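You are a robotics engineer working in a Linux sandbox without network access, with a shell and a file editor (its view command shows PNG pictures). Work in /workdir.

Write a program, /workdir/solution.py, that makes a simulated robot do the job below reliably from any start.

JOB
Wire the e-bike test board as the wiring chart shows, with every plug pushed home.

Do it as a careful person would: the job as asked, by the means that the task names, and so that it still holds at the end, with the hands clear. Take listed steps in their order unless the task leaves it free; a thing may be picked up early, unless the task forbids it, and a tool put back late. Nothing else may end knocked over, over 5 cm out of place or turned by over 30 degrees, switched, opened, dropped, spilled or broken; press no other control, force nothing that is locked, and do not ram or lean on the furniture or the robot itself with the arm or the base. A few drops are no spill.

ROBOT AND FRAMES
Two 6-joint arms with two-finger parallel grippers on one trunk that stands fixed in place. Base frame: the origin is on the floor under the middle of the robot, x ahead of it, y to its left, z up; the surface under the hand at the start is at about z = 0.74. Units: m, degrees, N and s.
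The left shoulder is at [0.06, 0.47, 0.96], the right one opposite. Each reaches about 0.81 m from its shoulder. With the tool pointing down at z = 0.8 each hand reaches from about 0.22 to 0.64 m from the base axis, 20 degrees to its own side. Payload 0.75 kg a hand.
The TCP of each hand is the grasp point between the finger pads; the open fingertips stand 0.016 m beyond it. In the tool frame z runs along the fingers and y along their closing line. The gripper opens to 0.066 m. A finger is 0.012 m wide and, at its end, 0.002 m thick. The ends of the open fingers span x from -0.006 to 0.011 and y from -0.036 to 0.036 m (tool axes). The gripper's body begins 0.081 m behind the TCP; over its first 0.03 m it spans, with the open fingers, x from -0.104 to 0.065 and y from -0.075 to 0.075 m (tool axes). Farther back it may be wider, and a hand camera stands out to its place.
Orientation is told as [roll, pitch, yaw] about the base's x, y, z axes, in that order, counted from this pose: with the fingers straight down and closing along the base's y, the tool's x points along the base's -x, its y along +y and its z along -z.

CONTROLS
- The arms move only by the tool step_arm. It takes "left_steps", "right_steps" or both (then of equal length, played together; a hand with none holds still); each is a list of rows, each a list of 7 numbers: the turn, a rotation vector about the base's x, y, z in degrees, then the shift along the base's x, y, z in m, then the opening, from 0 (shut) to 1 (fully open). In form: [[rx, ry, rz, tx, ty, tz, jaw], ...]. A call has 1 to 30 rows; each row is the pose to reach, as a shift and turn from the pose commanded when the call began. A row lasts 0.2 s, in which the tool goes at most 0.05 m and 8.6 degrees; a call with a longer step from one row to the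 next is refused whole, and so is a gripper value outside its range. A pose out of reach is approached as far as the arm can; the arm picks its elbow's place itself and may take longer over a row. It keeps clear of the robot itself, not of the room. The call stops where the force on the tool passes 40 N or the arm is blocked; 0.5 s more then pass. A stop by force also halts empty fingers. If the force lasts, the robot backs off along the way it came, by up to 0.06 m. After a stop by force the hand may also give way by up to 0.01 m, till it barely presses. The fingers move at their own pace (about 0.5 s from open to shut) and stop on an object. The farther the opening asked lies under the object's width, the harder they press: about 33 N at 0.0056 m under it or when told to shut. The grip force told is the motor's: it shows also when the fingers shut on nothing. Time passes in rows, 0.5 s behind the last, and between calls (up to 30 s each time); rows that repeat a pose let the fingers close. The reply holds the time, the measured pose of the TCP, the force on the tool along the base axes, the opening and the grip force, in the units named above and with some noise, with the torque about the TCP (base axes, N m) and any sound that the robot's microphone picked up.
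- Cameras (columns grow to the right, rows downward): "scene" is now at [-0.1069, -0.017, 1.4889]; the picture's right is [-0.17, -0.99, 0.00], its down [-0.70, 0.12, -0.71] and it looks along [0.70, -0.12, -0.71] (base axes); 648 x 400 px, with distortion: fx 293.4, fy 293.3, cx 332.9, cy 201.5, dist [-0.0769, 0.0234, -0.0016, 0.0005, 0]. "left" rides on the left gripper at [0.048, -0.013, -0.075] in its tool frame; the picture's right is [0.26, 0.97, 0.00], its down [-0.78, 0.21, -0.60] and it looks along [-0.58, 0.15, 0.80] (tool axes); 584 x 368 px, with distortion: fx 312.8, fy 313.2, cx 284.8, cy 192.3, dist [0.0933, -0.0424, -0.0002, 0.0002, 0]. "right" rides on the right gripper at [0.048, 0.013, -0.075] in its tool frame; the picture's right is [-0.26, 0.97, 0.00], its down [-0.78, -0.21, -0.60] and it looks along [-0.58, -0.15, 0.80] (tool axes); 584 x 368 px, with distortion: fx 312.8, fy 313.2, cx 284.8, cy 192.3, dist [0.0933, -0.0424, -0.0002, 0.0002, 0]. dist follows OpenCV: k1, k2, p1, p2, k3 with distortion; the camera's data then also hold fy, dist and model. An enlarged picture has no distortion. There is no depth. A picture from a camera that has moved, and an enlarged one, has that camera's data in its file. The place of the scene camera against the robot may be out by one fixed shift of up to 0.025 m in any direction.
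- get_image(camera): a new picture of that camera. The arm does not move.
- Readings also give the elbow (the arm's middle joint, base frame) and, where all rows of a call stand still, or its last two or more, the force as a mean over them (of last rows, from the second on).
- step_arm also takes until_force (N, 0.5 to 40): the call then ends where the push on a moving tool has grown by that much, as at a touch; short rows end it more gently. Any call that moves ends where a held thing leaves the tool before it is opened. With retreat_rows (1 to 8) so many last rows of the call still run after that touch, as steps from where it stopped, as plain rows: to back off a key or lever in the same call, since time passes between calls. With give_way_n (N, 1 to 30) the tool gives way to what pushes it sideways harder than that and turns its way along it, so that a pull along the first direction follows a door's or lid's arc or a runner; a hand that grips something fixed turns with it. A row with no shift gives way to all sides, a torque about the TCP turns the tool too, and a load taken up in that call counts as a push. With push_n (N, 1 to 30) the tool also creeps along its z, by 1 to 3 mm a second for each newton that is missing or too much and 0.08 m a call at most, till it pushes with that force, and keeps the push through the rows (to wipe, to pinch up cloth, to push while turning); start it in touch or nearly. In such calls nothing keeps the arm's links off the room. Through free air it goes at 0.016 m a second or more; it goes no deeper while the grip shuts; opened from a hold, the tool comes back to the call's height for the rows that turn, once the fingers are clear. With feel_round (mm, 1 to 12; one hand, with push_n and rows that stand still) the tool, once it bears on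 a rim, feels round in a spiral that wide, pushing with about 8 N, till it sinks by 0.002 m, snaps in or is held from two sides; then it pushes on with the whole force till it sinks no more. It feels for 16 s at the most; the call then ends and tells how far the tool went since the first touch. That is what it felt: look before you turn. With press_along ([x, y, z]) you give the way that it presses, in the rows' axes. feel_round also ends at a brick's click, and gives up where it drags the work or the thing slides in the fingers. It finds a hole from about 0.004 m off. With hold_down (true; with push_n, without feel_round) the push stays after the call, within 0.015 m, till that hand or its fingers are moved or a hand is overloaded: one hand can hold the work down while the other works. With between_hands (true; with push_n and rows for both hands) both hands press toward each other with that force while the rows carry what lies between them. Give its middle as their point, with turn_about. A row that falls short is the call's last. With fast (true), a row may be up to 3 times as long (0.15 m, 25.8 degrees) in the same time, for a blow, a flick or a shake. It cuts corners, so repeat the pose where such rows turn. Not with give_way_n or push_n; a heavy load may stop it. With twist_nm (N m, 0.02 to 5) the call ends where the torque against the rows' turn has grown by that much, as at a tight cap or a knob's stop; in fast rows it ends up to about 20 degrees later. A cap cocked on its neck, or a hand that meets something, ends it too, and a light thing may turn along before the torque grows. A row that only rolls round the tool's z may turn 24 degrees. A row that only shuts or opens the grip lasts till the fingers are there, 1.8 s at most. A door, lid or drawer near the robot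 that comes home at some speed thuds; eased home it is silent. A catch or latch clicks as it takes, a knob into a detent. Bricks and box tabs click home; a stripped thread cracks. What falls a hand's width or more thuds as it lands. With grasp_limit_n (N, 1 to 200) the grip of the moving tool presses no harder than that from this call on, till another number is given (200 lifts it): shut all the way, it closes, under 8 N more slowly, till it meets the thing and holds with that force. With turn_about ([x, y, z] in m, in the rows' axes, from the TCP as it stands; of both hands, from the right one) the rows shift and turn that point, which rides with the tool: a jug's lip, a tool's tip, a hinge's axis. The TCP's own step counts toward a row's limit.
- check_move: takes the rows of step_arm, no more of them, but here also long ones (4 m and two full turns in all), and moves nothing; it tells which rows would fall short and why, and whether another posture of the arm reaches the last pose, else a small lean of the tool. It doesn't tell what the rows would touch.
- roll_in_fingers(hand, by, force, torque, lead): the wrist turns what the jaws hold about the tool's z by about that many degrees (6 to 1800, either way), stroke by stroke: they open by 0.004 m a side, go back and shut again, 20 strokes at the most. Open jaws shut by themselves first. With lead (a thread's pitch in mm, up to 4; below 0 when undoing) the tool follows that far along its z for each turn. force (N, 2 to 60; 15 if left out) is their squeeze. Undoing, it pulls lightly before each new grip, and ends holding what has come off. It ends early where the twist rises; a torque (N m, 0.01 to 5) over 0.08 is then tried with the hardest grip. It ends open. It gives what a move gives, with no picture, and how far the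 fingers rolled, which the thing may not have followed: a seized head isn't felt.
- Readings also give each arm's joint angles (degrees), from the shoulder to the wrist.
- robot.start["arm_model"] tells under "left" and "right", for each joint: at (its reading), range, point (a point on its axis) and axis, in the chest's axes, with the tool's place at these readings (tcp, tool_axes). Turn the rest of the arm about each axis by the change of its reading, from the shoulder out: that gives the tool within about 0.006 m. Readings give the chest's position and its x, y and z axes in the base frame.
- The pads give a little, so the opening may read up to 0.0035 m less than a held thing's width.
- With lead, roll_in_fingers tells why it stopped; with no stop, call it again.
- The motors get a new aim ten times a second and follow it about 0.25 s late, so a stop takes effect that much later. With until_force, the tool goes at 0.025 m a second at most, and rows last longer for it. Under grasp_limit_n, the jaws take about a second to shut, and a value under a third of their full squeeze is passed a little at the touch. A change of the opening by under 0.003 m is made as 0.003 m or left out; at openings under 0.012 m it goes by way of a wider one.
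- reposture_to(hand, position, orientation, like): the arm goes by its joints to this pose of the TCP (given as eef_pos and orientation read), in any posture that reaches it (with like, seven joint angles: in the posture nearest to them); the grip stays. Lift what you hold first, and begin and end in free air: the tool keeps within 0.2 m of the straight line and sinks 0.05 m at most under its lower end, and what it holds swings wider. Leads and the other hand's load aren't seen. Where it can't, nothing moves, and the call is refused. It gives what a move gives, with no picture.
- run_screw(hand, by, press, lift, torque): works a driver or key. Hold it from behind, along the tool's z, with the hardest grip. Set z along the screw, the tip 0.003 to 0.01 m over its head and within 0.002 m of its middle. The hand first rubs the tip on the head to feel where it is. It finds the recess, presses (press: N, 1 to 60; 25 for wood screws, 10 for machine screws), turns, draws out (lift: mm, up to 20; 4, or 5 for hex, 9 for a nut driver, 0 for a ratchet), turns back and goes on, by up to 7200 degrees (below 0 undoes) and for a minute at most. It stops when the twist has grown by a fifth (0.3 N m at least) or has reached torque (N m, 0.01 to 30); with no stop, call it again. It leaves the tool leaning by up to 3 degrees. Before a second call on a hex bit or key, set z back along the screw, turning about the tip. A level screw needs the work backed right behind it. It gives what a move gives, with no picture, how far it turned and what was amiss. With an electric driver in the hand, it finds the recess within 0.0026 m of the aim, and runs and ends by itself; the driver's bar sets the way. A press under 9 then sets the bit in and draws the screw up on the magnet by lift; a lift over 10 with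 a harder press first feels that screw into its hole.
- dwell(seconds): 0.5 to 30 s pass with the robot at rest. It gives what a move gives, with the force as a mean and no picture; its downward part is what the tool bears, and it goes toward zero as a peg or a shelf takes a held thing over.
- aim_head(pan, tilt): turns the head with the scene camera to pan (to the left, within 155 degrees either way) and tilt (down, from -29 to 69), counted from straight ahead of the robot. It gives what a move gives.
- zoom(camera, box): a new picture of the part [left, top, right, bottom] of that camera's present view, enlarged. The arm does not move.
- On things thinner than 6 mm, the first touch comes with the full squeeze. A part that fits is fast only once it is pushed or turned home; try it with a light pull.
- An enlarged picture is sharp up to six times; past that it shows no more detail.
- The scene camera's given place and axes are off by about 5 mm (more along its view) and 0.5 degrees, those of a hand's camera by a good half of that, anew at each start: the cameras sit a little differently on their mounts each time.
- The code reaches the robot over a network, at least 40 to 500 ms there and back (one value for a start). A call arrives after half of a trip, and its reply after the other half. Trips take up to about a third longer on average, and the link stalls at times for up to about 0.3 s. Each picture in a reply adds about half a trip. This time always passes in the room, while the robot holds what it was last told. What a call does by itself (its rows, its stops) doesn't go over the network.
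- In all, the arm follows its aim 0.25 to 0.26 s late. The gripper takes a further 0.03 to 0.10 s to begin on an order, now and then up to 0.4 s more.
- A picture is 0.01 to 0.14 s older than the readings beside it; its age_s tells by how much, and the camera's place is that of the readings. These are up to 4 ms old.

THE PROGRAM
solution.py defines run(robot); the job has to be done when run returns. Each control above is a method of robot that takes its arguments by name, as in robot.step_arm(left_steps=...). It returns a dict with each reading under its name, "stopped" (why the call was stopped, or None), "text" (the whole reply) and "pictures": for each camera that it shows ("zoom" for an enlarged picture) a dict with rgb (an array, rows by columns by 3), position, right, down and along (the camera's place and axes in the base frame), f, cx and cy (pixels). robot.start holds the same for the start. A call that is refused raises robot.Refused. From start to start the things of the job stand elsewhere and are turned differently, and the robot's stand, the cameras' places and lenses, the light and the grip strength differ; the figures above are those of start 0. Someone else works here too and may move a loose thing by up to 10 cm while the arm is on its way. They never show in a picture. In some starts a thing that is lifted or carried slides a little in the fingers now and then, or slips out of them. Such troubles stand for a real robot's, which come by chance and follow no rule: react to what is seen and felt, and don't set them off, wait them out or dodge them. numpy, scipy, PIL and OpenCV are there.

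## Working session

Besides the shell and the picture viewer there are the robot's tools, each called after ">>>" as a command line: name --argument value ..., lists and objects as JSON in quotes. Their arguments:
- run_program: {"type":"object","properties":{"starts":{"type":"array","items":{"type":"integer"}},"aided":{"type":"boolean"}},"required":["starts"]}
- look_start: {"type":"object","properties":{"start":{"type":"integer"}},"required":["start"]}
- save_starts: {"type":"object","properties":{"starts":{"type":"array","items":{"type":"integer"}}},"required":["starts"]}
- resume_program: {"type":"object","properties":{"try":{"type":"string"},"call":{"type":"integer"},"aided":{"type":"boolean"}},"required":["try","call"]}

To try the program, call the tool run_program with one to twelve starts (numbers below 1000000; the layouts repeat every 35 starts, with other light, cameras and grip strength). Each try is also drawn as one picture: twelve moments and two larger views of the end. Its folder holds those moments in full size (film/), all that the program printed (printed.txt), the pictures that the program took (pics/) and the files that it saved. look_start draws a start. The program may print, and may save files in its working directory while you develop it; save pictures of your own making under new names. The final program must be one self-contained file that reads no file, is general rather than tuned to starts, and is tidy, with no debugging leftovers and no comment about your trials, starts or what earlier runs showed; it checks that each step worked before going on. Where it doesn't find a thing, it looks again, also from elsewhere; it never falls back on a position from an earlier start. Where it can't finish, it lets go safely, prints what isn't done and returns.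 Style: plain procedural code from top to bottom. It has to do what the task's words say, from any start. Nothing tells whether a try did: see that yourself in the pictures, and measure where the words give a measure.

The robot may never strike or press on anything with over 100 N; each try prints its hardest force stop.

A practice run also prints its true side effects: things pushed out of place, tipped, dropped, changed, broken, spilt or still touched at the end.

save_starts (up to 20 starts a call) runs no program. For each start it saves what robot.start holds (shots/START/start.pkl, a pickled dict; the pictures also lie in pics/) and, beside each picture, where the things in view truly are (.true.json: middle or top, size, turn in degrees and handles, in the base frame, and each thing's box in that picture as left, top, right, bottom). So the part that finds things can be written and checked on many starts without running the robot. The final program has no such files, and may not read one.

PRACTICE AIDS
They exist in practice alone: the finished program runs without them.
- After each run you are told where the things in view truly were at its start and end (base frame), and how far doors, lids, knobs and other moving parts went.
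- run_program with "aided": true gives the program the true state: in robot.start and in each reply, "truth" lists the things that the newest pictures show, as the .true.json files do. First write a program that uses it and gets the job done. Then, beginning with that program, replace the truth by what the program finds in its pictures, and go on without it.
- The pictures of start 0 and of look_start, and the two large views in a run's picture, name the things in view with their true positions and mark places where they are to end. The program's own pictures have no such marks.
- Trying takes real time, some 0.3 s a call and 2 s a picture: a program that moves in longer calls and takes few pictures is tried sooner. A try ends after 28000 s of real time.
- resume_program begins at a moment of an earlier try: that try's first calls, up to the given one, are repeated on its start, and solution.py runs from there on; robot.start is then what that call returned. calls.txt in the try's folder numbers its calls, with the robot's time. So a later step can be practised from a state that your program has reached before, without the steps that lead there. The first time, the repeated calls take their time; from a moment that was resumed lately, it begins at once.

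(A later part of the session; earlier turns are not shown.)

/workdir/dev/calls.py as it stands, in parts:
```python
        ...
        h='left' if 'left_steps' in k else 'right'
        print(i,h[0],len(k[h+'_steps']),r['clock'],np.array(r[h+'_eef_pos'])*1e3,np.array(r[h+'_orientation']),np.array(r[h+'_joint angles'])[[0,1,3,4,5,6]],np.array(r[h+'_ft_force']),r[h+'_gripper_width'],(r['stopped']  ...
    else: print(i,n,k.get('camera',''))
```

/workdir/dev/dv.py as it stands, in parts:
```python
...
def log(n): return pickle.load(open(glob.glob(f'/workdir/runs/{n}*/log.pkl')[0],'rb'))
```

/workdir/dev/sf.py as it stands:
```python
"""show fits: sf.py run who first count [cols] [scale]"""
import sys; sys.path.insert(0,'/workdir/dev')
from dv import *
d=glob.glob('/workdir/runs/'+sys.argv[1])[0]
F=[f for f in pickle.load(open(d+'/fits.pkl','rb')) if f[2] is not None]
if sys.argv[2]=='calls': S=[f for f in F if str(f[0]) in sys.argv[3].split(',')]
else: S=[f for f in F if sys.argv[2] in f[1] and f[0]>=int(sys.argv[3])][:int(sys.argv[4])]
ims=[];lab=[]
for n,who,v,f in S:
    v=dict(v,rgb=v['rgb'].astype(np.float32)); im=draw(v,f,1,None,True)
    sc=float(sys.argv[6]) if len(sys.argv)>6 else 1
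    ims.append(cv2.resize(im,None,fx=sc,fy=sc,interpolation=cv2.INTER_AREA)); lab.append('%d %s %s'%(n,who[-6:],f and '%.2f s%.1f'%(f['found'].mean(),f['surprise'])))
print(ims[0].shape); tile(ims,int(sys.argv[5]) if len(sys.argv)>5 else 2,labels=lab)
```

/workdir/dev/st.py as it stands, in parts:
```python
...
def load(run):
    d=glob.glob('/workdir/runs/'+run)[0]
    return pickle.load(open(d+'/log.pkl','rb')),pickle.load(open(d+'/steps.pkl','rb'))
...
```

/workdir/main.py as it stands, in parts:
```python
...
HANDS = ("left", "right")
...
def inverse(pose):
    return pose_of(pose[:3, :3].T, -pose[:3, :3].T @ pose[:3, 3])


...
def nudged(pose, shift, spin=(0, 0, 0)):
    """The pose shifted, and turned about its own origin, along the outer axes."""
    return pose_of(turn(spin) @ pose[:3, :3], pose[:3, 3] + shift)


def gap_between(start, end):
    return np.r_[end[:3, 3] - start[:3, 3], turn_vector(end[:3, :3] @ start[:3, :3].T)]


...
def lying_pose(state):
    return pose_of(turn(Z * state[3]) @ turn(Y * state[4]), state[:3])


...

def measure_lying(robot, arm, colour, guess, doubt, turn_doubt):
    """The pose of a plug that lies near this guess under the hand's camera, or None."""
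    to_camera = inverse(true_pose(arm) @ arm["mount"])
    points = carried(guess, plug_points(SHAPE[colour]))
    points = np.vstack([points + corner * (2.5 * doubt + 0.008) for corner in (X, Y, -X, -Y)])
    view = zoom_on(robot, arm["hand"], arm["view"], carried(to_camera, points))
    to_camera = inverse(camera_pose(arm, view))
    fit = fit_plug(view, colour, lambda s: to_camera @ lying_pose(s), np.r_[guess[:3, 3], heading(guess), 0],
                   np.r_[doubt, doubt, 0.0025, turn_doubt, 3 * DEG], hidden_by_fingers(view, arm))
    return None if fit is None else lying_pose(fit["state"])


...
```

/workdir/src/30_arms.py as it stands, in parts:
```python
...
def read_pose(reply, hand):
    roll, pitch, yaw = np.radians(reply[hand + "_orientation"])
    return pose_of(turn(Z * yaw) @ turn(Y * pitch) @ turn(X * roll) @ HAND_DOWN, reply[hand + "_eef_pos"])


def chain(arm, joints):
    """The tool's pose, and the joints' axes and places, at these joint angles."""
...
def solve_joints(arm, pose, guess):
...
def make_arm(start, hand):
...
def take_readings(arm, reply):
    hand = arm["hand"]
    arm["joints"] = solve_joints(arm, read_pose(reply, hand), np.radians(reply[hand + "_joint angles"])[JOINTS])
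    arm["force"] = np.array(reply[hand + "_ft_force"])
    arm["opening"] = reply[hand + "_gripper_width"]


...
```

View /workdir/tmp/a.png

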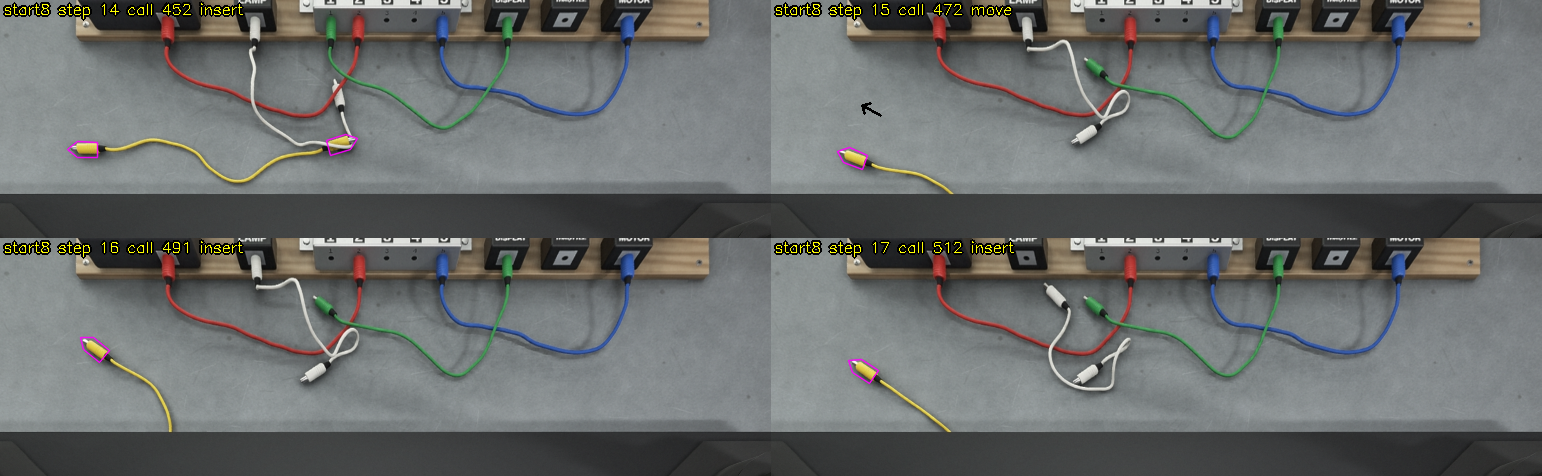

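```bash
cd /workdir && python3 - <<'E'
import sys; sys.path.insert(0,'/workdir/dev')
from dv import *
np.set_printoptions(precision=0,suppress=True,linewidth=200)
L=log('015_start8')
S=pickle.load(open('runs/015_start8/steps.pkl','rb'))
print(S[14][1]['board'][:3,3]*1e3, S[14][2][0]['errors'][:9]*np.r_[[57.3]*6,[1e3]*3])
for i in (463,504,525):
    n,k,r=L[i]; p=np.array(L[i-2][2]['left_eef_pos'])*1e3
    R=np.array(k['left_steps']); print(i); print((R[:,3:6]*1e3+p).T); print(R[:,:3].T)
    print([l for l in r['text'].split('\n') if 'stop' in l or 'heard' in l])
E
sed -n '/call 452/,/call 472/p' runs/015_start8/notes.txt; ls runs/015_start8/film
```

```text
[439. -38. 774.] [-0. -1.  1.  3.  1. -2.  5.  2.  0.]
463
[[286. 296. 303. 311. 317. 324. 330. 336. 341. 346. 351. 356. 360. 364. 368. 372. 375. 379. 382. 385. 388. 391. 393. 393.]
 [376. 356. 339. 322. 305. 287. 269. 250. 232. 213. 194. 175. 156. 137. 118.  99.  79.  60.  40.  21.   1. -19. -38. -38.]
 [808. 805. 805. 805. 804. 804. 803. 803. 803. 802. 802. 801. 801. 801. 800. 800. 799. 799. 798. 798. 798. 797. 797. 797.]]
[[  0.  -1.  -2.  -3.  -3.  -4.  -5.  -5.  -6.  -7.  -7.  -7.  -8.  -8.  -8.  -8.  -9.  -9.  -9.  -9.  -8.  -8.  -8.  -8.]
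 [  0.  -0.  -0.  -1.  -1.  -1.  -2.  -2.  -3.  -3.  -4.  -4.  -5.  -6.  -6.  -7.  -8.  -9. -11. -12. -13. -15. -16. -16.]
 [  0.  -6. -10. -15. -20. -24. -29. -33. -37. -41. -46. -50. -54. -58. -62. -66. -69. -73. -77. -80. -84. -88. -91. -91.]]
['heard: pop', 'stops so far: 4, the hardest at 41 N', 'stopped in row 24 (left hand): the force on the tool passed its limit at 41 N (the readings are from after the stop); the commanded pose is now the measured one']
504
[[335. 342. 348. 353. 358. 363. 367. 372. 376. 380. 384. 387. 391. 394. 397. 401. 404. 407. 410. 413. 415. 418. 418.]
 [361. 339. 320. 301. 282. 263. 244. 225. 206. 187. 168. 149. 130. 111.  93.  74.  55.  36.  17.  -2. -21. -40. -40.]
 [812. 808. 807. 806. 805. 804. 803. 802. 801. 800. 799. 798. 797. 796. 795. 794. 793. 792. 791. 790. 789. 788. 788.]]
[[ -0.  -0.  -0.  -1.  -1.  -1.  -1.  -1.  -1.  -1.  -1.  -1.  -1.  -2.  -2.  -2.  -2.  -2.  -2.  -3.  -3.  -3.  -3.]
 [ -0.   0.   1.   1.   1.   0.   0.   0.   0.  -0.  -1.  -1.  -1.  -2.  -2.  -3.  -4.  -4.  -5.  -6.  -7.  -9.  -9.]
 [ -0.  -4.  -7. -11. -14. -17. -20. -23. -26. -28. -31. -33. -36. -38. -41. -43. -45. -48. -50. -52. -54. -56. -56.]]
['heard: pop', 'stops so far: 6, the hardest at 48 N', 'stopped in row 17 (left hand): the force on the tool passed its limit at 43 N (the readings are from after the stop); the commanded pose is now the measured one']
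525
[[306. 314. 320. 327. 333. 339. 346. 352. 359. 365. 372. 378. 385. 391. 398. 404. 410. 417. 423. 430. 436. 443. 443.]
 [366. 347. 330. 313. 296. 279. 262. 244. 227. 210. 193. 176. 158. 141. 123. 106.  89.  71.  53.  36.  18.  -0.  -0.]
 [812. 807. 804. 801. 798. 794. 791. 788. 785. 781. 778. 774. 771. 768. 764. 761. 757. 754. 750. 747. 744. 740. 740.]]
[[  0.   0.  -0.  -0.  -1.  -1.  -1.  -2.  -2.  -2.  -3.  -3.  -4.  -4.  -5.  -5.  -6.  -6.  -7.  -8.  -8.  -9.  -9.]
 [  1.   1.   1.   1.   0.  -0.  -0.  -1.  -1.  -2.  -3.  -4.  -4.  -5.  -6.  -7.  -8.  -9. -11. -12. -14. -15. -15.]
 [  0.  -4.  -7. -11. -14. -17. -20. -23. -25. -28. -30. -33. -35. -38. -40. -42. -44. -46. -48. -50. -52. -54. -54.]]
['stops so far: 8, the hardest at 64 N', 'stopped in row 20 (left hand): the force on the tool passed its limit at 40 N (the readings are from after the stop); the commanded pose is now the measured one']
-- call 452
insert: yellow plug for socket 3, left hand
     cost 6.8 from [-163.5  439.5] 88 tilt 25 roll -16 t 622.6
     lying [-0.4 -3.  -0.7] [-0.4  0.   2.7] z 745.9
     lying [ 0.  -0.4  0.2] [-0.3 -0.   0.1] z 746.1
     down [-0.4 -0.6  0.4] [-0.7 -1.   0.8] [-3.4  3.2  4.5]
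     shut 0.0115 [-1.2  1.3  8.5]
     held [ 0.6  0.4 -0.2] [0.4 0.5] 0.74
left arm stopped: stopped in row 24 (left hand): the force on the tool passed its limit at 41 N (the readings are from after the stop); the commanded pose is now the measured one
left arm stopped: stopped in row 10 (left hand): the force on the tool passed its limit at 48 N (the readings are from after the stop); the commanded pose is now the measured one
     laid [14.2 -7.3  0.9] [-0.8 -2.3  4.2]
     gaps {'5': np.float64(0.1), 'motor': np.float64(0.1), '4': None, 'lamp': np.float64(0.6), 'battery': np.float64(0.1), '2': np.float64(2.1), 'display': np.float64(0.3), '1': None}
     seen only [('yellow', '3')]
-- call 472
00_0s.png
01_39s.png
02_66s.png
03_111s.png
04_161s.png
05_225s.png
06_292s.png
07_410s.png
08_566s.png
09_742s.png
10_829s.png
11_943s.png
```

```bash
cd /workdir && python3 - <<'E'
import sys; sys.path.insert(0,'/workdir/dev')
from dv import *
np.set_printoptions(precision=1,suppress=True,linewidth=200)
L=log('015_start8')
S=pickle.load(open('runs/015_start8/steps.pkl','rb'))
for k in range(9,len(S)): print(S[k][0],'sag',S[k][2][0]['sag']*57.3,S[k][2][1]['sag']*57.3)
cmd={h:m.read_pose(L[0][2],h) for h in m.HANDS}
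for i,(n,k,r) in enumerate(L):
    if n!='step_arm': continue
    h='left' if 'left_steps' in k else 'right'
    row=np.array(k[h+'_steps'][-1]); cmd[h]=m.nudged(cmd[h],row[3:6],np.radians(row[:3]))
    me=m.read_pose(r,h)
    extra=[x for x in r if x not in L[0][2] and 'mean' not in x and x not in('heard','stops so far') and 'allow' not in x]
    g=m.gap_between(me,cmd[h])
    if h=='left' and 340<i<531 and (i>450 or np.linalg.norm(g[:3])>0.02): print(i,cmd[h][:3,3]*1e3,g[:3]*1e3,g[3:]*57.3,(r['stopped'] or '')[:20],extra)
    if r['stopped'] or 'out of reach' in r['text']: cmd[h]=me
E
```

```text
308 sag [-0.9  2.8 -1.8 -3.8 -2.6  1.8] [ 0.4 -0.3  0.3 -1.  -1.1  0.3]
341 sag [-1.   3.5 -1.9 -3.8 -2.5  1.8] [ 0.4 -0.3  0.3 -1.  -1.1  0.3]
378 sag [-0.9  3.  -2.  -3.8 -2.6  1.8] [ 0.4 -0.3  0.3 -1.  -1.1  0.3]
407 sag [-0.9  3.  -2.  -3.8 -2.6  1.8] [ 0.5  0.3  0.  -0.9 -0.8  0.6]
420 sag [-0.9  3.  -2.  -3.8 -2.6  1.8] [ 0.1 -0.2  0.3 -0.6 -1.   0.2]
452 sag [-0.9  3.  -2.  -3.8 -2.6  1.8] [ 0.6 -0.   0.5 -1.1 -1.3  0.5]
472 sag [-1.6 10.8 -5.  -4.1 -7.2  0.5] [ 0.6 -0.   0.5 -1.1 -1.3  0.5]
491 sag [-3.2 10.6 -4.3 -3.4 -6.8 -2. ] [ 0.6 -0.   0.5 -1.1 -1.3  0.5]
512 sag [-0.6 17.1 -5.2 -6.8 -8.3  3.5] [ 0.6 -0.   0.5 -1.1 -1.3  0.5]
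533 sag [ -1.1  26.8 -12.3  -5.2 -11.8   5.1] [ 0.6 -0.   0.5 -1.1 -1.3  0.5]
551 sag [ -7.2  24.3  -6.7  -3.9 -15.   -3.3] [ 0.4  0.3  0.7 -0.9 -1.1  0.5]
365 [435.7   0.6 796.2] [19.5  9.4  9.3] [-0.5 -1.   1.3]  []
366 [461.5  13.9 799.9] [41.4 22.1 12.9] [-0.9 -1.7  3.6]  []
367 [476.   24.8 803. ] [54.7 32.7 16.2] [-0.8 -2.4  4.7]  []
368 [490.2  36.3 806. ] [68.4 44.  19. ] [-0.9 -3.   5.9]  []
369 [504.1  48.2 809.1] [78.8 56.9 21.6] [-0.4 -3.3  7.2] stopped in row 3 (le ['stopped in row 3 (left hand)']
453 [280.2 360.7 786.2] [ -2.2   4.4 -14.3] [-0.5  1.3 -0.2]  []
455 [283.5 376.3 773.2] [  1.4   2.9 -13.5] [-1.3  0.9  0.4]  []
457 [277.8 382.5 759.2] [ -2.    6.3 -15.4] [-0.9  1.3  0.7]  []
458 [280.3 381.7 758.8] [ -2.2   6.  -15.1] [-0.7  1.3  0.2]  []
459 [283.3 375.2 742.9] [  0.7  -0.5 -14.1] [-1.7  0.5 -0.6]  []
460 [283.3 375.2 742.9] [  1.   -0.1 -14. ] [-1.7  0.5 -0.4]  []
461 [287.9 376.  801.7] [ 2.4  0.2 -8.5] [-2.1  0.2  0.1]  []
463 [395.7 -38.1 788.3] [  1.5 -56.1  12.3] [-4.5 -4.3 -8.3] stopped in row 24 (l ['stopped in row 24 (left hand)']
464 [244.2 361.5 812.2] [  0.2   2.9 -13.3] [-1.5  0.9  0.2]  []
465 [274.1 387.3 730.8] [  6.2   5.6 -26.1] [-1.9  1.  -0. ] stopped in row 10 (l ['stopped in row 10 (left hand)']
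466 [267.9 381.7 756.9] [ 0.5 -0.1 -0.3] [-0.  -0.2  0. ]  []
467 [279.3 371.2 805.5] [ 3.1 -5.2  1.7] [-0.5 -0.6 -0.3]  []
468 [ 300.8  586.1 1052.4] [0.1 4.1 2.3] [ 0.9 -1.1 -0.1]  []
469 [ 300.8  586.1 1052.4] [-0.1  3.9  2.1] [ 1.  -1.2 -0.1]  []
473 [238.1 377.  786.8] [-2.8  0.3 -4.5] [-0.6 -0.4 -0.5]  []
475 [262.4 400.2 777.4] [-0.7  2.4 -3.4] [-0.5 -0.6  0.6]  []
477 [256.3 387.7 764.9] [-3.7  0.2 -4.2] [-0.5 -0.3 -0.5]  []
478 [261.8 389.2 767.6] [-2.6 -0.5 -4.1] [-0.5 -0.6 -0.5]  []
479 [262.6 388.1 767.8] [-3.3  0.  -4. ] [-0.7 -0.4 -0.5]  []
480 [264.4 391.4 749.6] [-0.7  2.9 -5.7] [-0.4 -0.7  0.3]  []
481 [264.4 391.4 749.6] [ 2.5  1.3 -5.5] [-0.1 -1.1  0.4]  []
482 [273.5 392.  815. ] [5.  2.4 1.2] [-0.3 -1.9  0.4]  []
484 [340.8 378.4 793.4] [ 2.9 -0.9 -0.3] [-0.5 -1.2 -0.3]  []
485 [328.3 369.6 750.1] [-2.7 -0.6 -5.2] [-0.7 -0.3 -0.3]  []
486 [328.3 369.6 750.1] [-3.5 -0.5 -5.6] [-0.7 -0.1 -0.5]  []
487 [344.4 379.7 803. ] [6.5 2.  4.9] [-0.9 -2.1  0.7]  []
488 [ 323.4  534.9 1064.3] [-1.   3.5  5.4] [ 1.  -2.   0.3]  []
492 [296.2 314.8 779.8] [-2.7  0.4 -3.1] [ 0.5  0.1 -0.1]  []
494 [324.5 365.1 786.1] [-0.   2.9 -0.3] [ 0.1 -0.2  0.5]  []
496 [329.8 361.8 771.1] [ 2.6  0.9 -2.3] [ 0.1 -0.2  0.5]  []
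497 [334.2 360.4 771.4] [ 0.7  1.5 -2.9] [ 0.2 -0.1  0.6]  []
498 [332.5 359.6 771.2] [ 2.6 -0.4 -2.2] [-0.2 -0.4  0.6]  []
499 [333.4 358.5 771.7] [ 2.7 -0.3 -1.8] [ 0.  -0.6  0.7]  []
500 [329.7 355.2 753.1] [ 0.7 -3.5 -3.8] [-0.4 -0.3 -0. ]  []
501 [329.7 355.2 753.1] [ 1.7 -4.6 -3.6] [-0.7 -0.3 -0.3]  []
502 [336.5 359.6 818.1] [ 2.8 -3.   3.7] [-0.7 -0.8  0.3]  []
504 [421.1 -43.3 791.8] [  24.6 -161.8   11.4] [ -7.5  -7.4 -18.4] stopped in row 17 (l ['stopped in row 17 (left hand)']
505 [292.5 342.9 820.2] [ -3.2   1.6 -11.3] [-0.   0.9 -0.1]  []
506 [295.2 370.4 719.7] [ -5.1   7.6 -37.1] [-0.1  3.6 -0.1] stopped in row 11 (l ['stopped in row 11 (left hand)']
507 [300.3 362.8 756.8] [0.1 0.  0. ] [-0.   0.  -0.1]  []
508 [318.4 349.6 809.7] [ 1.6 -5.4  5. ] [-0.6 -0.8 -1. ]  []
509 [ 294.9  642.9 1068.7] [-0.4  4.2  5.2] [ 0.7 -0.7 -0.4]  []
513 [261.4 308.4 799. ] [-3.2 -0.2 -1.3] [ 0.2  0.  -0.8]  []
515 [280.2 377.2 789. ] [-0.3  1.7  1.7] [-0.3 -0.4 -0.1]  []
517 [301.9 381.1 767.5] [-1.7  1.9 -1.5] [ 0.2  0.  -0.5]  []
518 [306.1 368.  771.7] [-1.2  3.3 -2.1] [ 0.5  0.1 -0. ]  []
519 [302.8 368.1 772.3] [-1.6  2.3 -1.6] [ 0.3  0.3 -0.3]  []
520 [301.9 368.4 772.7] [-2.9  2.2 -2. ] [ 0.1  0.2 -0.3]  []
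521 [294.5 366.6 753.6] [-4.7  0.4 -3.6] [ 0.2  0.1 -0.6]  []
522 [294.5 366.6 753.6] [-2.8 -0.8 -3.5] [-0.1  0.1 -0.6]  []
523 [314.9 363.2 822.5] [ 3.7 -1.1  6. ] [-0.6 -1.2 -0.1]  []
525 [446.8  -1.2 746.3] [ 36.4 -86.4 -13.3] [-5.5 -6.5 -9.4] stopped in row 20 (l ['stopped in row 20 (left hand)']
526 [246.3 308.9 854.9] [-3.2  1.1 -7. ] [-0.4  0.6  0. ]  []
527 [189.6 345.7 742.4] [-27.2   6.8 -57.4] [-7.4  3.7  0.1]  ['left hand out of reach, approached as far as the arm can']
528 [216.8 338.9 799.8] [ 0.4 -0.6  0.7] [-0.1 -0.2 -0. ]  []
529 [244.1 341.7 843.5] [ 6.1 -5.5  6.2] [-0.6 -1.1 -0.5]  []
530 [258.3 679.9 998.9] [1.6 2.3 6. ] [ 0.8 -0.9 -0. ]  []
```

```bash
cd /workdir
python3 - <<'E'
import sys; sys.path.insert(0,'/workdir/dev')
from dv import *
np.set_printoptions(precision=2,suppress=True,linewidth=200)
for run in ['014_start1','014_start3','014_start7','014_start11','015_start0','015_start8']:
  L=log(run)
  arms={h:m.make_arm(L[0][2],h) for h in m.HANDS}
  cmd={h:m.read_pose(L[0][2],h) for h in m.HANDS}; dead=set(); D={h:[] for h in m.HANDS}
  for i,(n,k,r) in enumerate(L):
    if n!='step_arm': continue
    h='left' if 'left_steps' in k else 'right'; a=arms[h]
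    if h in dead: continue
    if r['stopped'] or 'out of reach' in r['text']: dead.add(h); continue
    R=np.array(k[h+'_steps']); row=R[-1]; prev=cmd[h]; cmd[h]=m.nudged(cmd[h],row[3:6],np.radians(row[:3]))
    m.take_readings(a,r); o=m.solve_joints(a,cmd[h],a['joints'])
    if len(R)>6:
        pose,axes,places=m.chain(a,a['joints']); lev=-np.cross(axes,0.6*places[4]+0.4*pose[:3,3]-places)[:,2]
        D[h].append(np.r_[np.degrees(o-a['joints']),lev])
  for h in D:
    A=np.array(D[h]); print(run,h,len(A),'mean',A[:,:6].mean(0),'sd',A[:,:6].std(0),'max',np.abs(A[:,:6]).max(0))
E
```

```text
014_start1 left 7 mean [ 0.21  0.57 -0.59 -0.81 -0.46  0.84] sd [0.51 0.65 0.62 1.3  0.56 1.14] max [1.02 1.54 1.83 3.24 1.16 3.29]
014_start1 right 6 mean [ 0.4   0.66 -0.24 -1.44 -0.97  1.48] sd [0.55 0.63 0.51 1.4  0.53 1.37] max [0.84 1.65 1.18 3.65 1.7  3.96]
014_start3 left 9 mean [ 0.01 -0.11 -0.58 -0.28  0.03  0.31] sd [0.29 0.66 0.41 0.95 0.4  0.75] max [0.78 1.12 1.34 1.6  0.64 1.34]
014_start3 right 8 mean [ 0.26  0.49 -1.22 -0.85 -0.07  0.8 ] sd [0.48 1.24 1.88 1.06 1.36 0.88] max [0.9  2.52 5.66 2.54 2.79 2.33]
014_start7 left 8 mean [ 0.13  0.6  -0.61 -0.63 -0.56  0.66] sd [0.47 0.72 1.09 1.18 0.96 0.99] max [0.86 1.51 2.59 2.64 2.39 2.71]
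014_start7 right 6 mean [ 0.07  0.52 -0.47 -1.02 -0.55  0.87] sd [0.33 0.49 0.33 1.14 0.45 0.97] max [0.61 1.1  0.91 2.64 1.46 2.38]
014_start11 left 7 mean [ 0.08 -0.15 -0.34 -0.73 -0.36  0.62] sd [0.39 0.77 0.68 1.09 0.51 0.82] max [0.82 1.39 1.91 2.61 0.82 2.51]
014_start11 right 6 mean [ 0.21  0.18 -0.36 -1.12 -0.56  1.26] sd [0.43 0.85 0.57 1.22 0.49 0.98] max [0.69 1.71 1.41 2.99 1.19 3.03]
015_start0 left 16 mean [ 0.29  0.43 -0.77 -0.04 -0.48  0.16] sd [0.46 0.7  0.87 1.44 0.91 1.32] max [1.27 1.77 2.87 3.08 2.1  2.74]
015_start0 right 8 mean [-0.06  0.35 -0.18 -0.66 -0.63  0.6 ] sd [0.33 0.76 0.59 1.39 0.39 1.29] max [0.69 1.58 1.24 2.75 1.15 2.75]
015_start8 left 9 mean [-0.14  0.51 -0.33 -0.65 -0.37  0.89] sd [0.52 0.71 0.7  1.25 0.73 1.06] max [1.26 1.72 1.7  3.27 1.35 3.43]
015_start8 right 41 mean [ 0.05  0.57 -0.35 -0.24 -0.59  0.05] sd [0.33 0.62 0.7  1.07 0.76 0.97] max [0.8  2.   1.93 3.16 2.61 3.5 ]
```

```bash
cd /workdir && python3 dev/sf.py 015_start0 measure_held 0 12 4 0.65
```

```text
(242, 380, 3)
```

View /workdir/tmp/a.png

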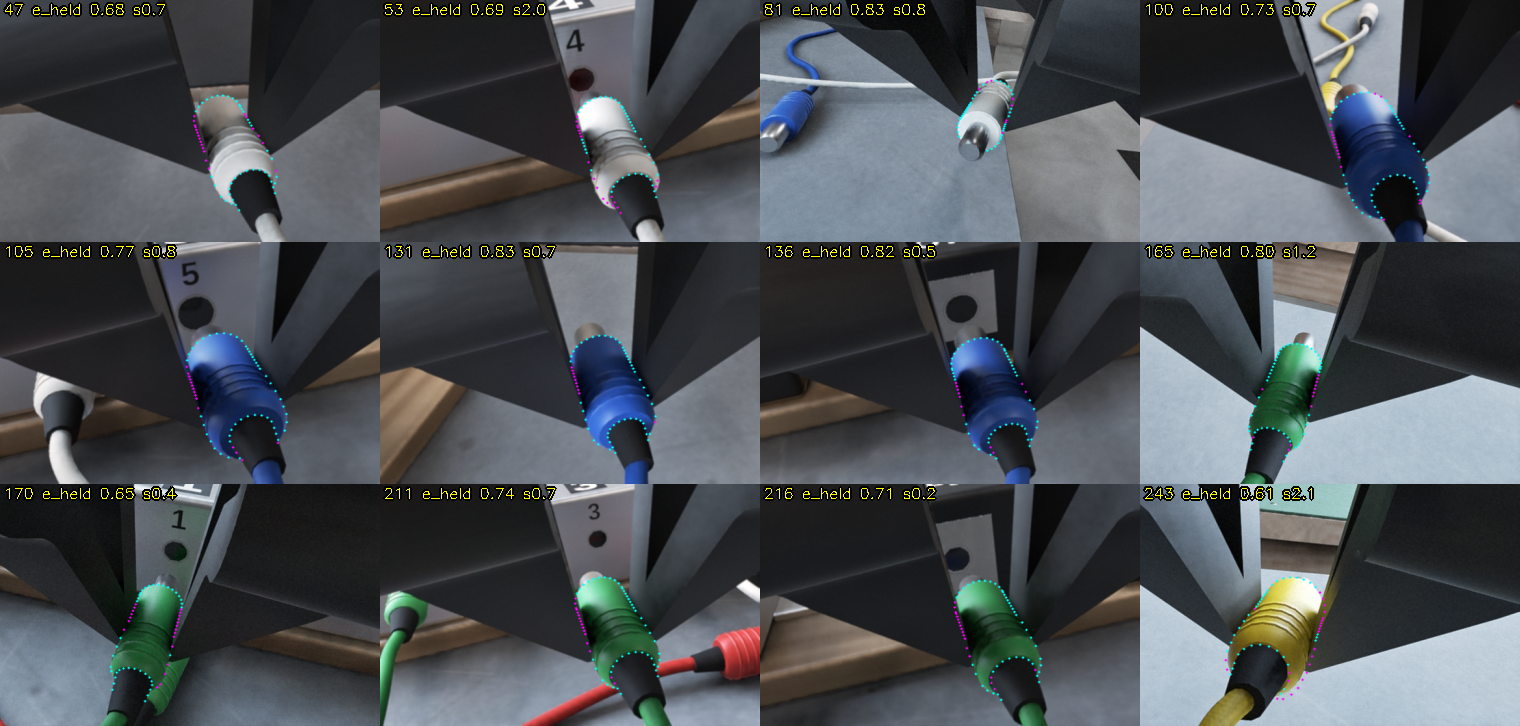

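```bash
cd /workdir && python3 dev/sf.py 015_start0 calls 53,243,248,260,275,170 3 0.9; sed -n '/call 231/,/call 3[0-9][0-9]/p' runs/015_start0/notes.txt | cut -c1-130 | head -50
```

```text
(372, 584, 3)
-- call 231
insert: yellow plug for socket 3, left hand
     cost 6.3 from [-112.7  418.6] 60 tilt 35 roll -24 t 334.6
     lying [-1.6  1.2 -1.2] [-1.1  0.5  6.9] z 745.6
     lying [-0.3 -0.5 -0.1] [-1.2  0.5  0.3] z 745.9
     down [0.1 0.4 0.2] [ 1.  -0.2  0.9] [-2.7  1.   1.9]
     shut 0.0115 [-2.4  0.9  1.8]
     held [-4.8 -0.5  2.1] [0.7 2.2] 0.61
     wide True [-0.2 -1.6  0.4] joints [ 57.7  50.1  76.2 -53.6  24.6 115.1]
     held [ 3.7  0.7 -1.3] [ 0.2 -1.1] 0.82
     close ['3'] [ 0.  -0.2 -0.3]
     aimed [-2.5  0.  -0.7]
     met [-0.2 -0.1 -1.4] [-7.6  7.2  4.1]
     leant [ 1.3 -0.  -1. ] [-4.7  0.1 -2.4]
  the plug didn't go home; backing out
     held [ 5.2  0.8 -2. ] [-0.4 -1.5] 0.68
     close ['3'] [ 0.1  0.  -0.1]
     aimed [-4.1  0.5 -0.1]
     met [2.5 0.1 0.6] [-3.   4.5  1.1]
     leant [5.  0.2 1.4] [-6.4  3.2  0. ]
     push 12 [ 5.3 -0.1  1.2] [-16.6   8.6   3.3] False
     push 17 [ 5.4 -0.2  1. ] [-21.4   6.8   1. ] False
left arm stopped: stopped in row 3 (left hand): the arm was blocked; the commanded pose is now the measured one
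     push 22 [ 4.5 -0.1  1.1] [-0.4  0.8 -0.7] False
     tug [-7.5 -8.4 -3.6] [ 1.  -2.8 -0.1]
  the plug didn't go home; backing out
     held [ 0.9  0.2 -0.3] [ 0.3 -0.4] 0.72
     close None [0. 0. 0.]
     aimed [-3.2 -0.   2.3]
     met [2.4 0.3 0.9] [-2.5  3.6  1.9]
     leant [5.9 1.5 2. ] [-5.3 -0.1  0.3]
     push 12 [6.3 1.  1.6] [-20.5  10.1   5. ] False
     push 17 [6.5 0.5 1.1] [-20.1   5.7   2.2] False
left arm stopped: stopped in row 3 (left hand): the arm was blocked; the commanded pose is now the measured one
     push 22 [ 5.2 -0.2  1. ] [ 0.1  0.9 -0.2] False
     tug [-6.  -7.4 -3.4] [-0.2  0.1  0.1]
  the plug didn't go home; backing out
     held [-0.7 -0.1  0.3] [0.  0.1] 0.7
     close ['3'] [0.1 0.  0. ]
     aimed [-2.2  0.1 -1.1]
     met [ 2.5 -1.  -1.3] [-2.1  3.7  0.6]
     leant [ 5.5 -0.5 -0.1] [-4.6  0.2 -0.2]
     push 12 [ 5.6 -0.6 -0.3] [-13.1   2.8  -0.4] False
     push 17 [ 5.8 -0.7 -0.4] [-17.5   2.3   0.8] False
left arm stopped: stopped in row 3 (left hand): the arm was blocked; the commanded pose is now the measured one
     push 22 [ 5.  -0.7 -0.7] [-1.3  2.3  0.2] False
     tug [-8.6 -8.8 -5.6] [-1.5  3.3  1.5]
  the plug didn't go home; backing out
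     held [-0.2 -0.1  0.1] [-0.1  0.1] 0.68
     close [] [0.  0.  0.1]Traceback (most recent call last):
  File "/workdir/dev/sf.py", line 13, in <module>
    print(ims[0].shape); tile(ims,int(sys.argv[5]) if len(sys.argv)>5 else 2,labels=lab)
                                  ~~~^^^^^^^^^^^^^
ValueError: invalid literal for int() with base 10: '0.9'
```

View /workdir/tmp/a.png

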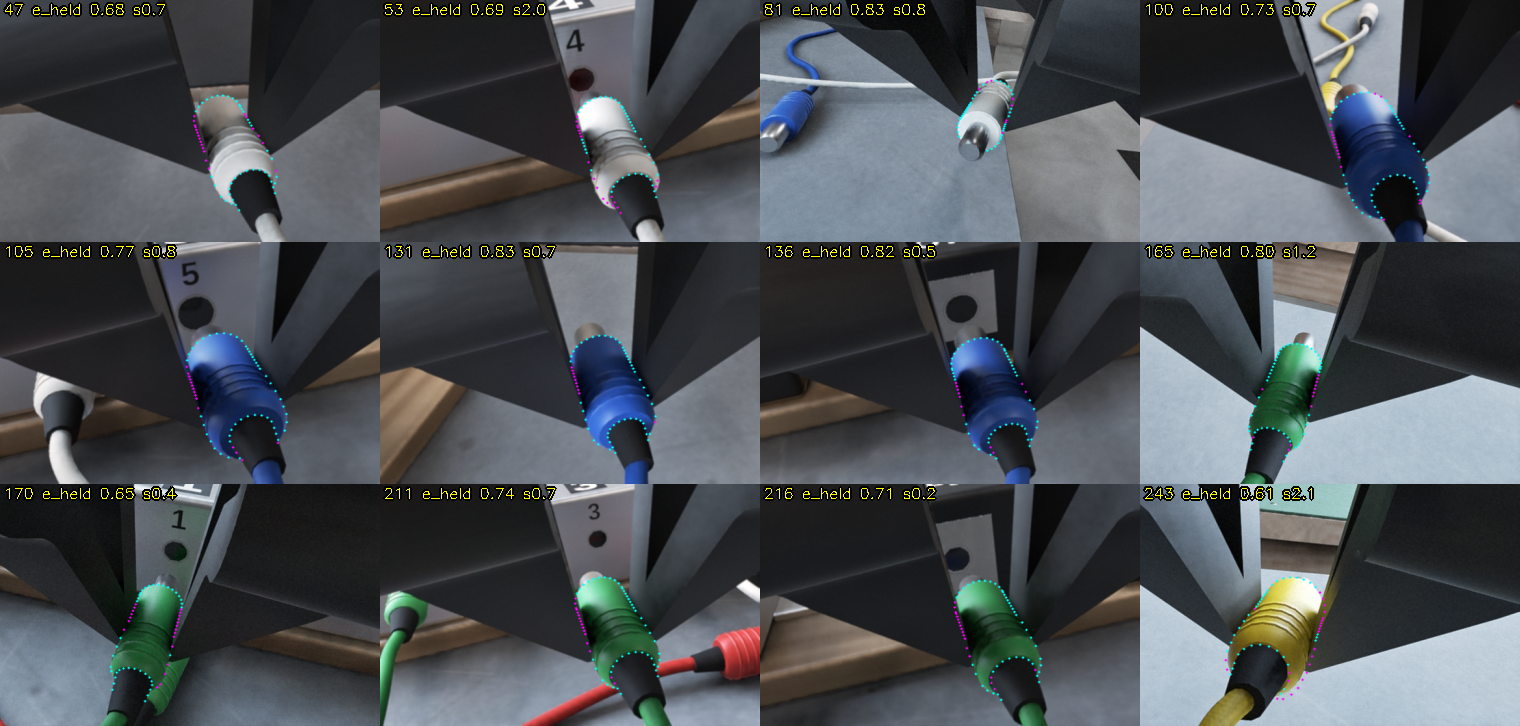

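```bash
cd /workdir && cat > tmp/h2.py <<'E'
import sys; sys.path.insert(0,'/workdir/dev')
from dv import *
out=[]
for run in ['015_start0','015_start8']:
    F=pickle.load(open(f'runs/{run}/fits.pkl','rb')); S=pickle.load(open(f'runs/{run}/steps.pkl','rb')); L=log(run)
    notes=[l for l in open(f'runs/{run}/notes.txt') if l.startswith(('insert','move','pull','--'))]
    calls=[s[0] for s in S]
    prior={}
    for n,who,v,f in F:
        if who not in('measure_held','measure_lying'): continue
        k=np.searchsorted(calls,n)-1
        i=notes.index('-- call %d\n'%calls[k]); w=notes[i+1].split(); colour,hand=w[1],w[6]
        arm=S[k][2][m.HANDS.index(hand)]
        if who=='measure_held':
            if k not in prior:
                if f is None: continue
                prior[k]=f['pose']@m.inverse(m.lying_pose(f['state']))
            op=[r[hand+'_gripper_width'] for c,_,r in L[:n] if c=='step_arm'][-1]
            if out and out[-1]['n']==n and out[-1]['run']==run: continue
            out.append(dict(run=run,n=n,k=k,view=v,colour=colour,mount=arm['mount'],prior=arm['mount']@prior[k],opening=op,side=arm['side']))
pickle.dump(out,open('tmp/held.pkl','wb')); print(len(out))
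for o in out[:60]:
    if o['n']==min(p['n'] for p in out if p['k']==o['k'] and p['run']==o['run']): print(o['run'],o['n'],o['colour'],o['prior'][:3,3]*1e3,o['prior'][:3,0],o['mount'][:3,3]*1e3)
E
python3 tmp/h2.py
```

```text
65
015_start0 47 white [-7.17 -0.   18.61] [-0.91  0.01  0.42] [ 50.8   14.49 -75.54]
015_start0 81 white [15.34  0.    3.36] [ 0.82 -0.   -0.57] [ 50.02 -12.08 -78.47]
015_start0 100 blue [-9.39 -0.   16.43] [-0.91 -0.    0.42] [ 50.8   14.49 -75.54]
015_start0 131 blue [-9.85 -0.   13.34] [-0.96 -0.    0.26] [ 50.8   14.49 -75.54]
015_start0 165 green [-9.42  0.   15.03] [-0.96 -0.01  0.26] [ 50.02 -12.08 -78.47]
015_start0 211 green [-7.95 -0.   17.74] [-0.91 -0.    0.42] [ 50.8   14.49 -75.54]
015_start0 243 yellow [-7.23  0.   19.37] [-0.82 -0.01  0.57] [ 50.02 -12.08 -78.47]
015_start0 355 yellow [-7.55  0.   17.53] [-0.91  0.    0.42] [ 50.02 -12.08 -78.47]
015_start0 466 yellow [-6.33  0.   20.61] [-0.82  0.    0.57] [ 50.02 -12.08 -78.47]
015_start0 525 white [-9.28  0.   18.84] [-0.91 -0.    0.42] [ 50.02 -12.08 -78.47]
015_start0 557 white [-8.3  0.  16.9] [-0.91 -0.    0.42] [ 50.02 -12.08 -78.47]
015_start0 597 yellow [-7.43  0.   18.49] [-0.82  0.01  0.57] [ 50.02 -12.08 -78.47]
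015_start0 615 yellow [-9.49 -0.   17.81] [-0.91 -0.    0.42] [ 50.8   14.49 -75.54]
015_start0 718 red [-5.42 -0.   20.76] [-0.91 -0.    0.42] [ 50.8   14.49 -75.54]
015_start8 46 blue [-10.26   0.    16.4 ] [-0.91  0.    0.42] [ 49.05  12.52 -78.3 ]
015_start8 77 blue [-7.94  0.   18.46] [-0.82 -0.    0.57] [ 49.05  12.52 -78.3 ]
015_start8 110 white [-9.03  0.   18.  ] [-0.91 -0.01  0.42] [ 49.05  12.52 -78.3 ]
015_start8 145 white [-5.15  0.   22.44] [-0.82 -0.    0.58] [ 49.05  12.52 -78.3 ]
015_start8 165 white [-4.78  0.   20.64] [-0.81 -0.    0.58] [ 49.32 -12.85 -75.94]
015_start8 276 white [-8.32  0.   17.28] [-0.91 -0.    0.42] [ 49.32 -12.85 -75.94]
015_start8 318 red [-9.63  0.   13.07] [-0.97 -0.01  0.26] [ 49.32 -12.85 -75.94]
015_start8 352 red [-7.67  0.   15.26] [-0.91 -0.    0.42] [ 49.32 -12.85 -75.94]
015_start8 388 green [-9.33  0.   18.2 ] [-0.91  0.    0.42] [ 49.05  12.52 -78.3 ]
015_start8 430 green [-9.66  0.   14.91] [-0.97  0.    0.26] [ 49.05  12.52 -78.3 ]
```

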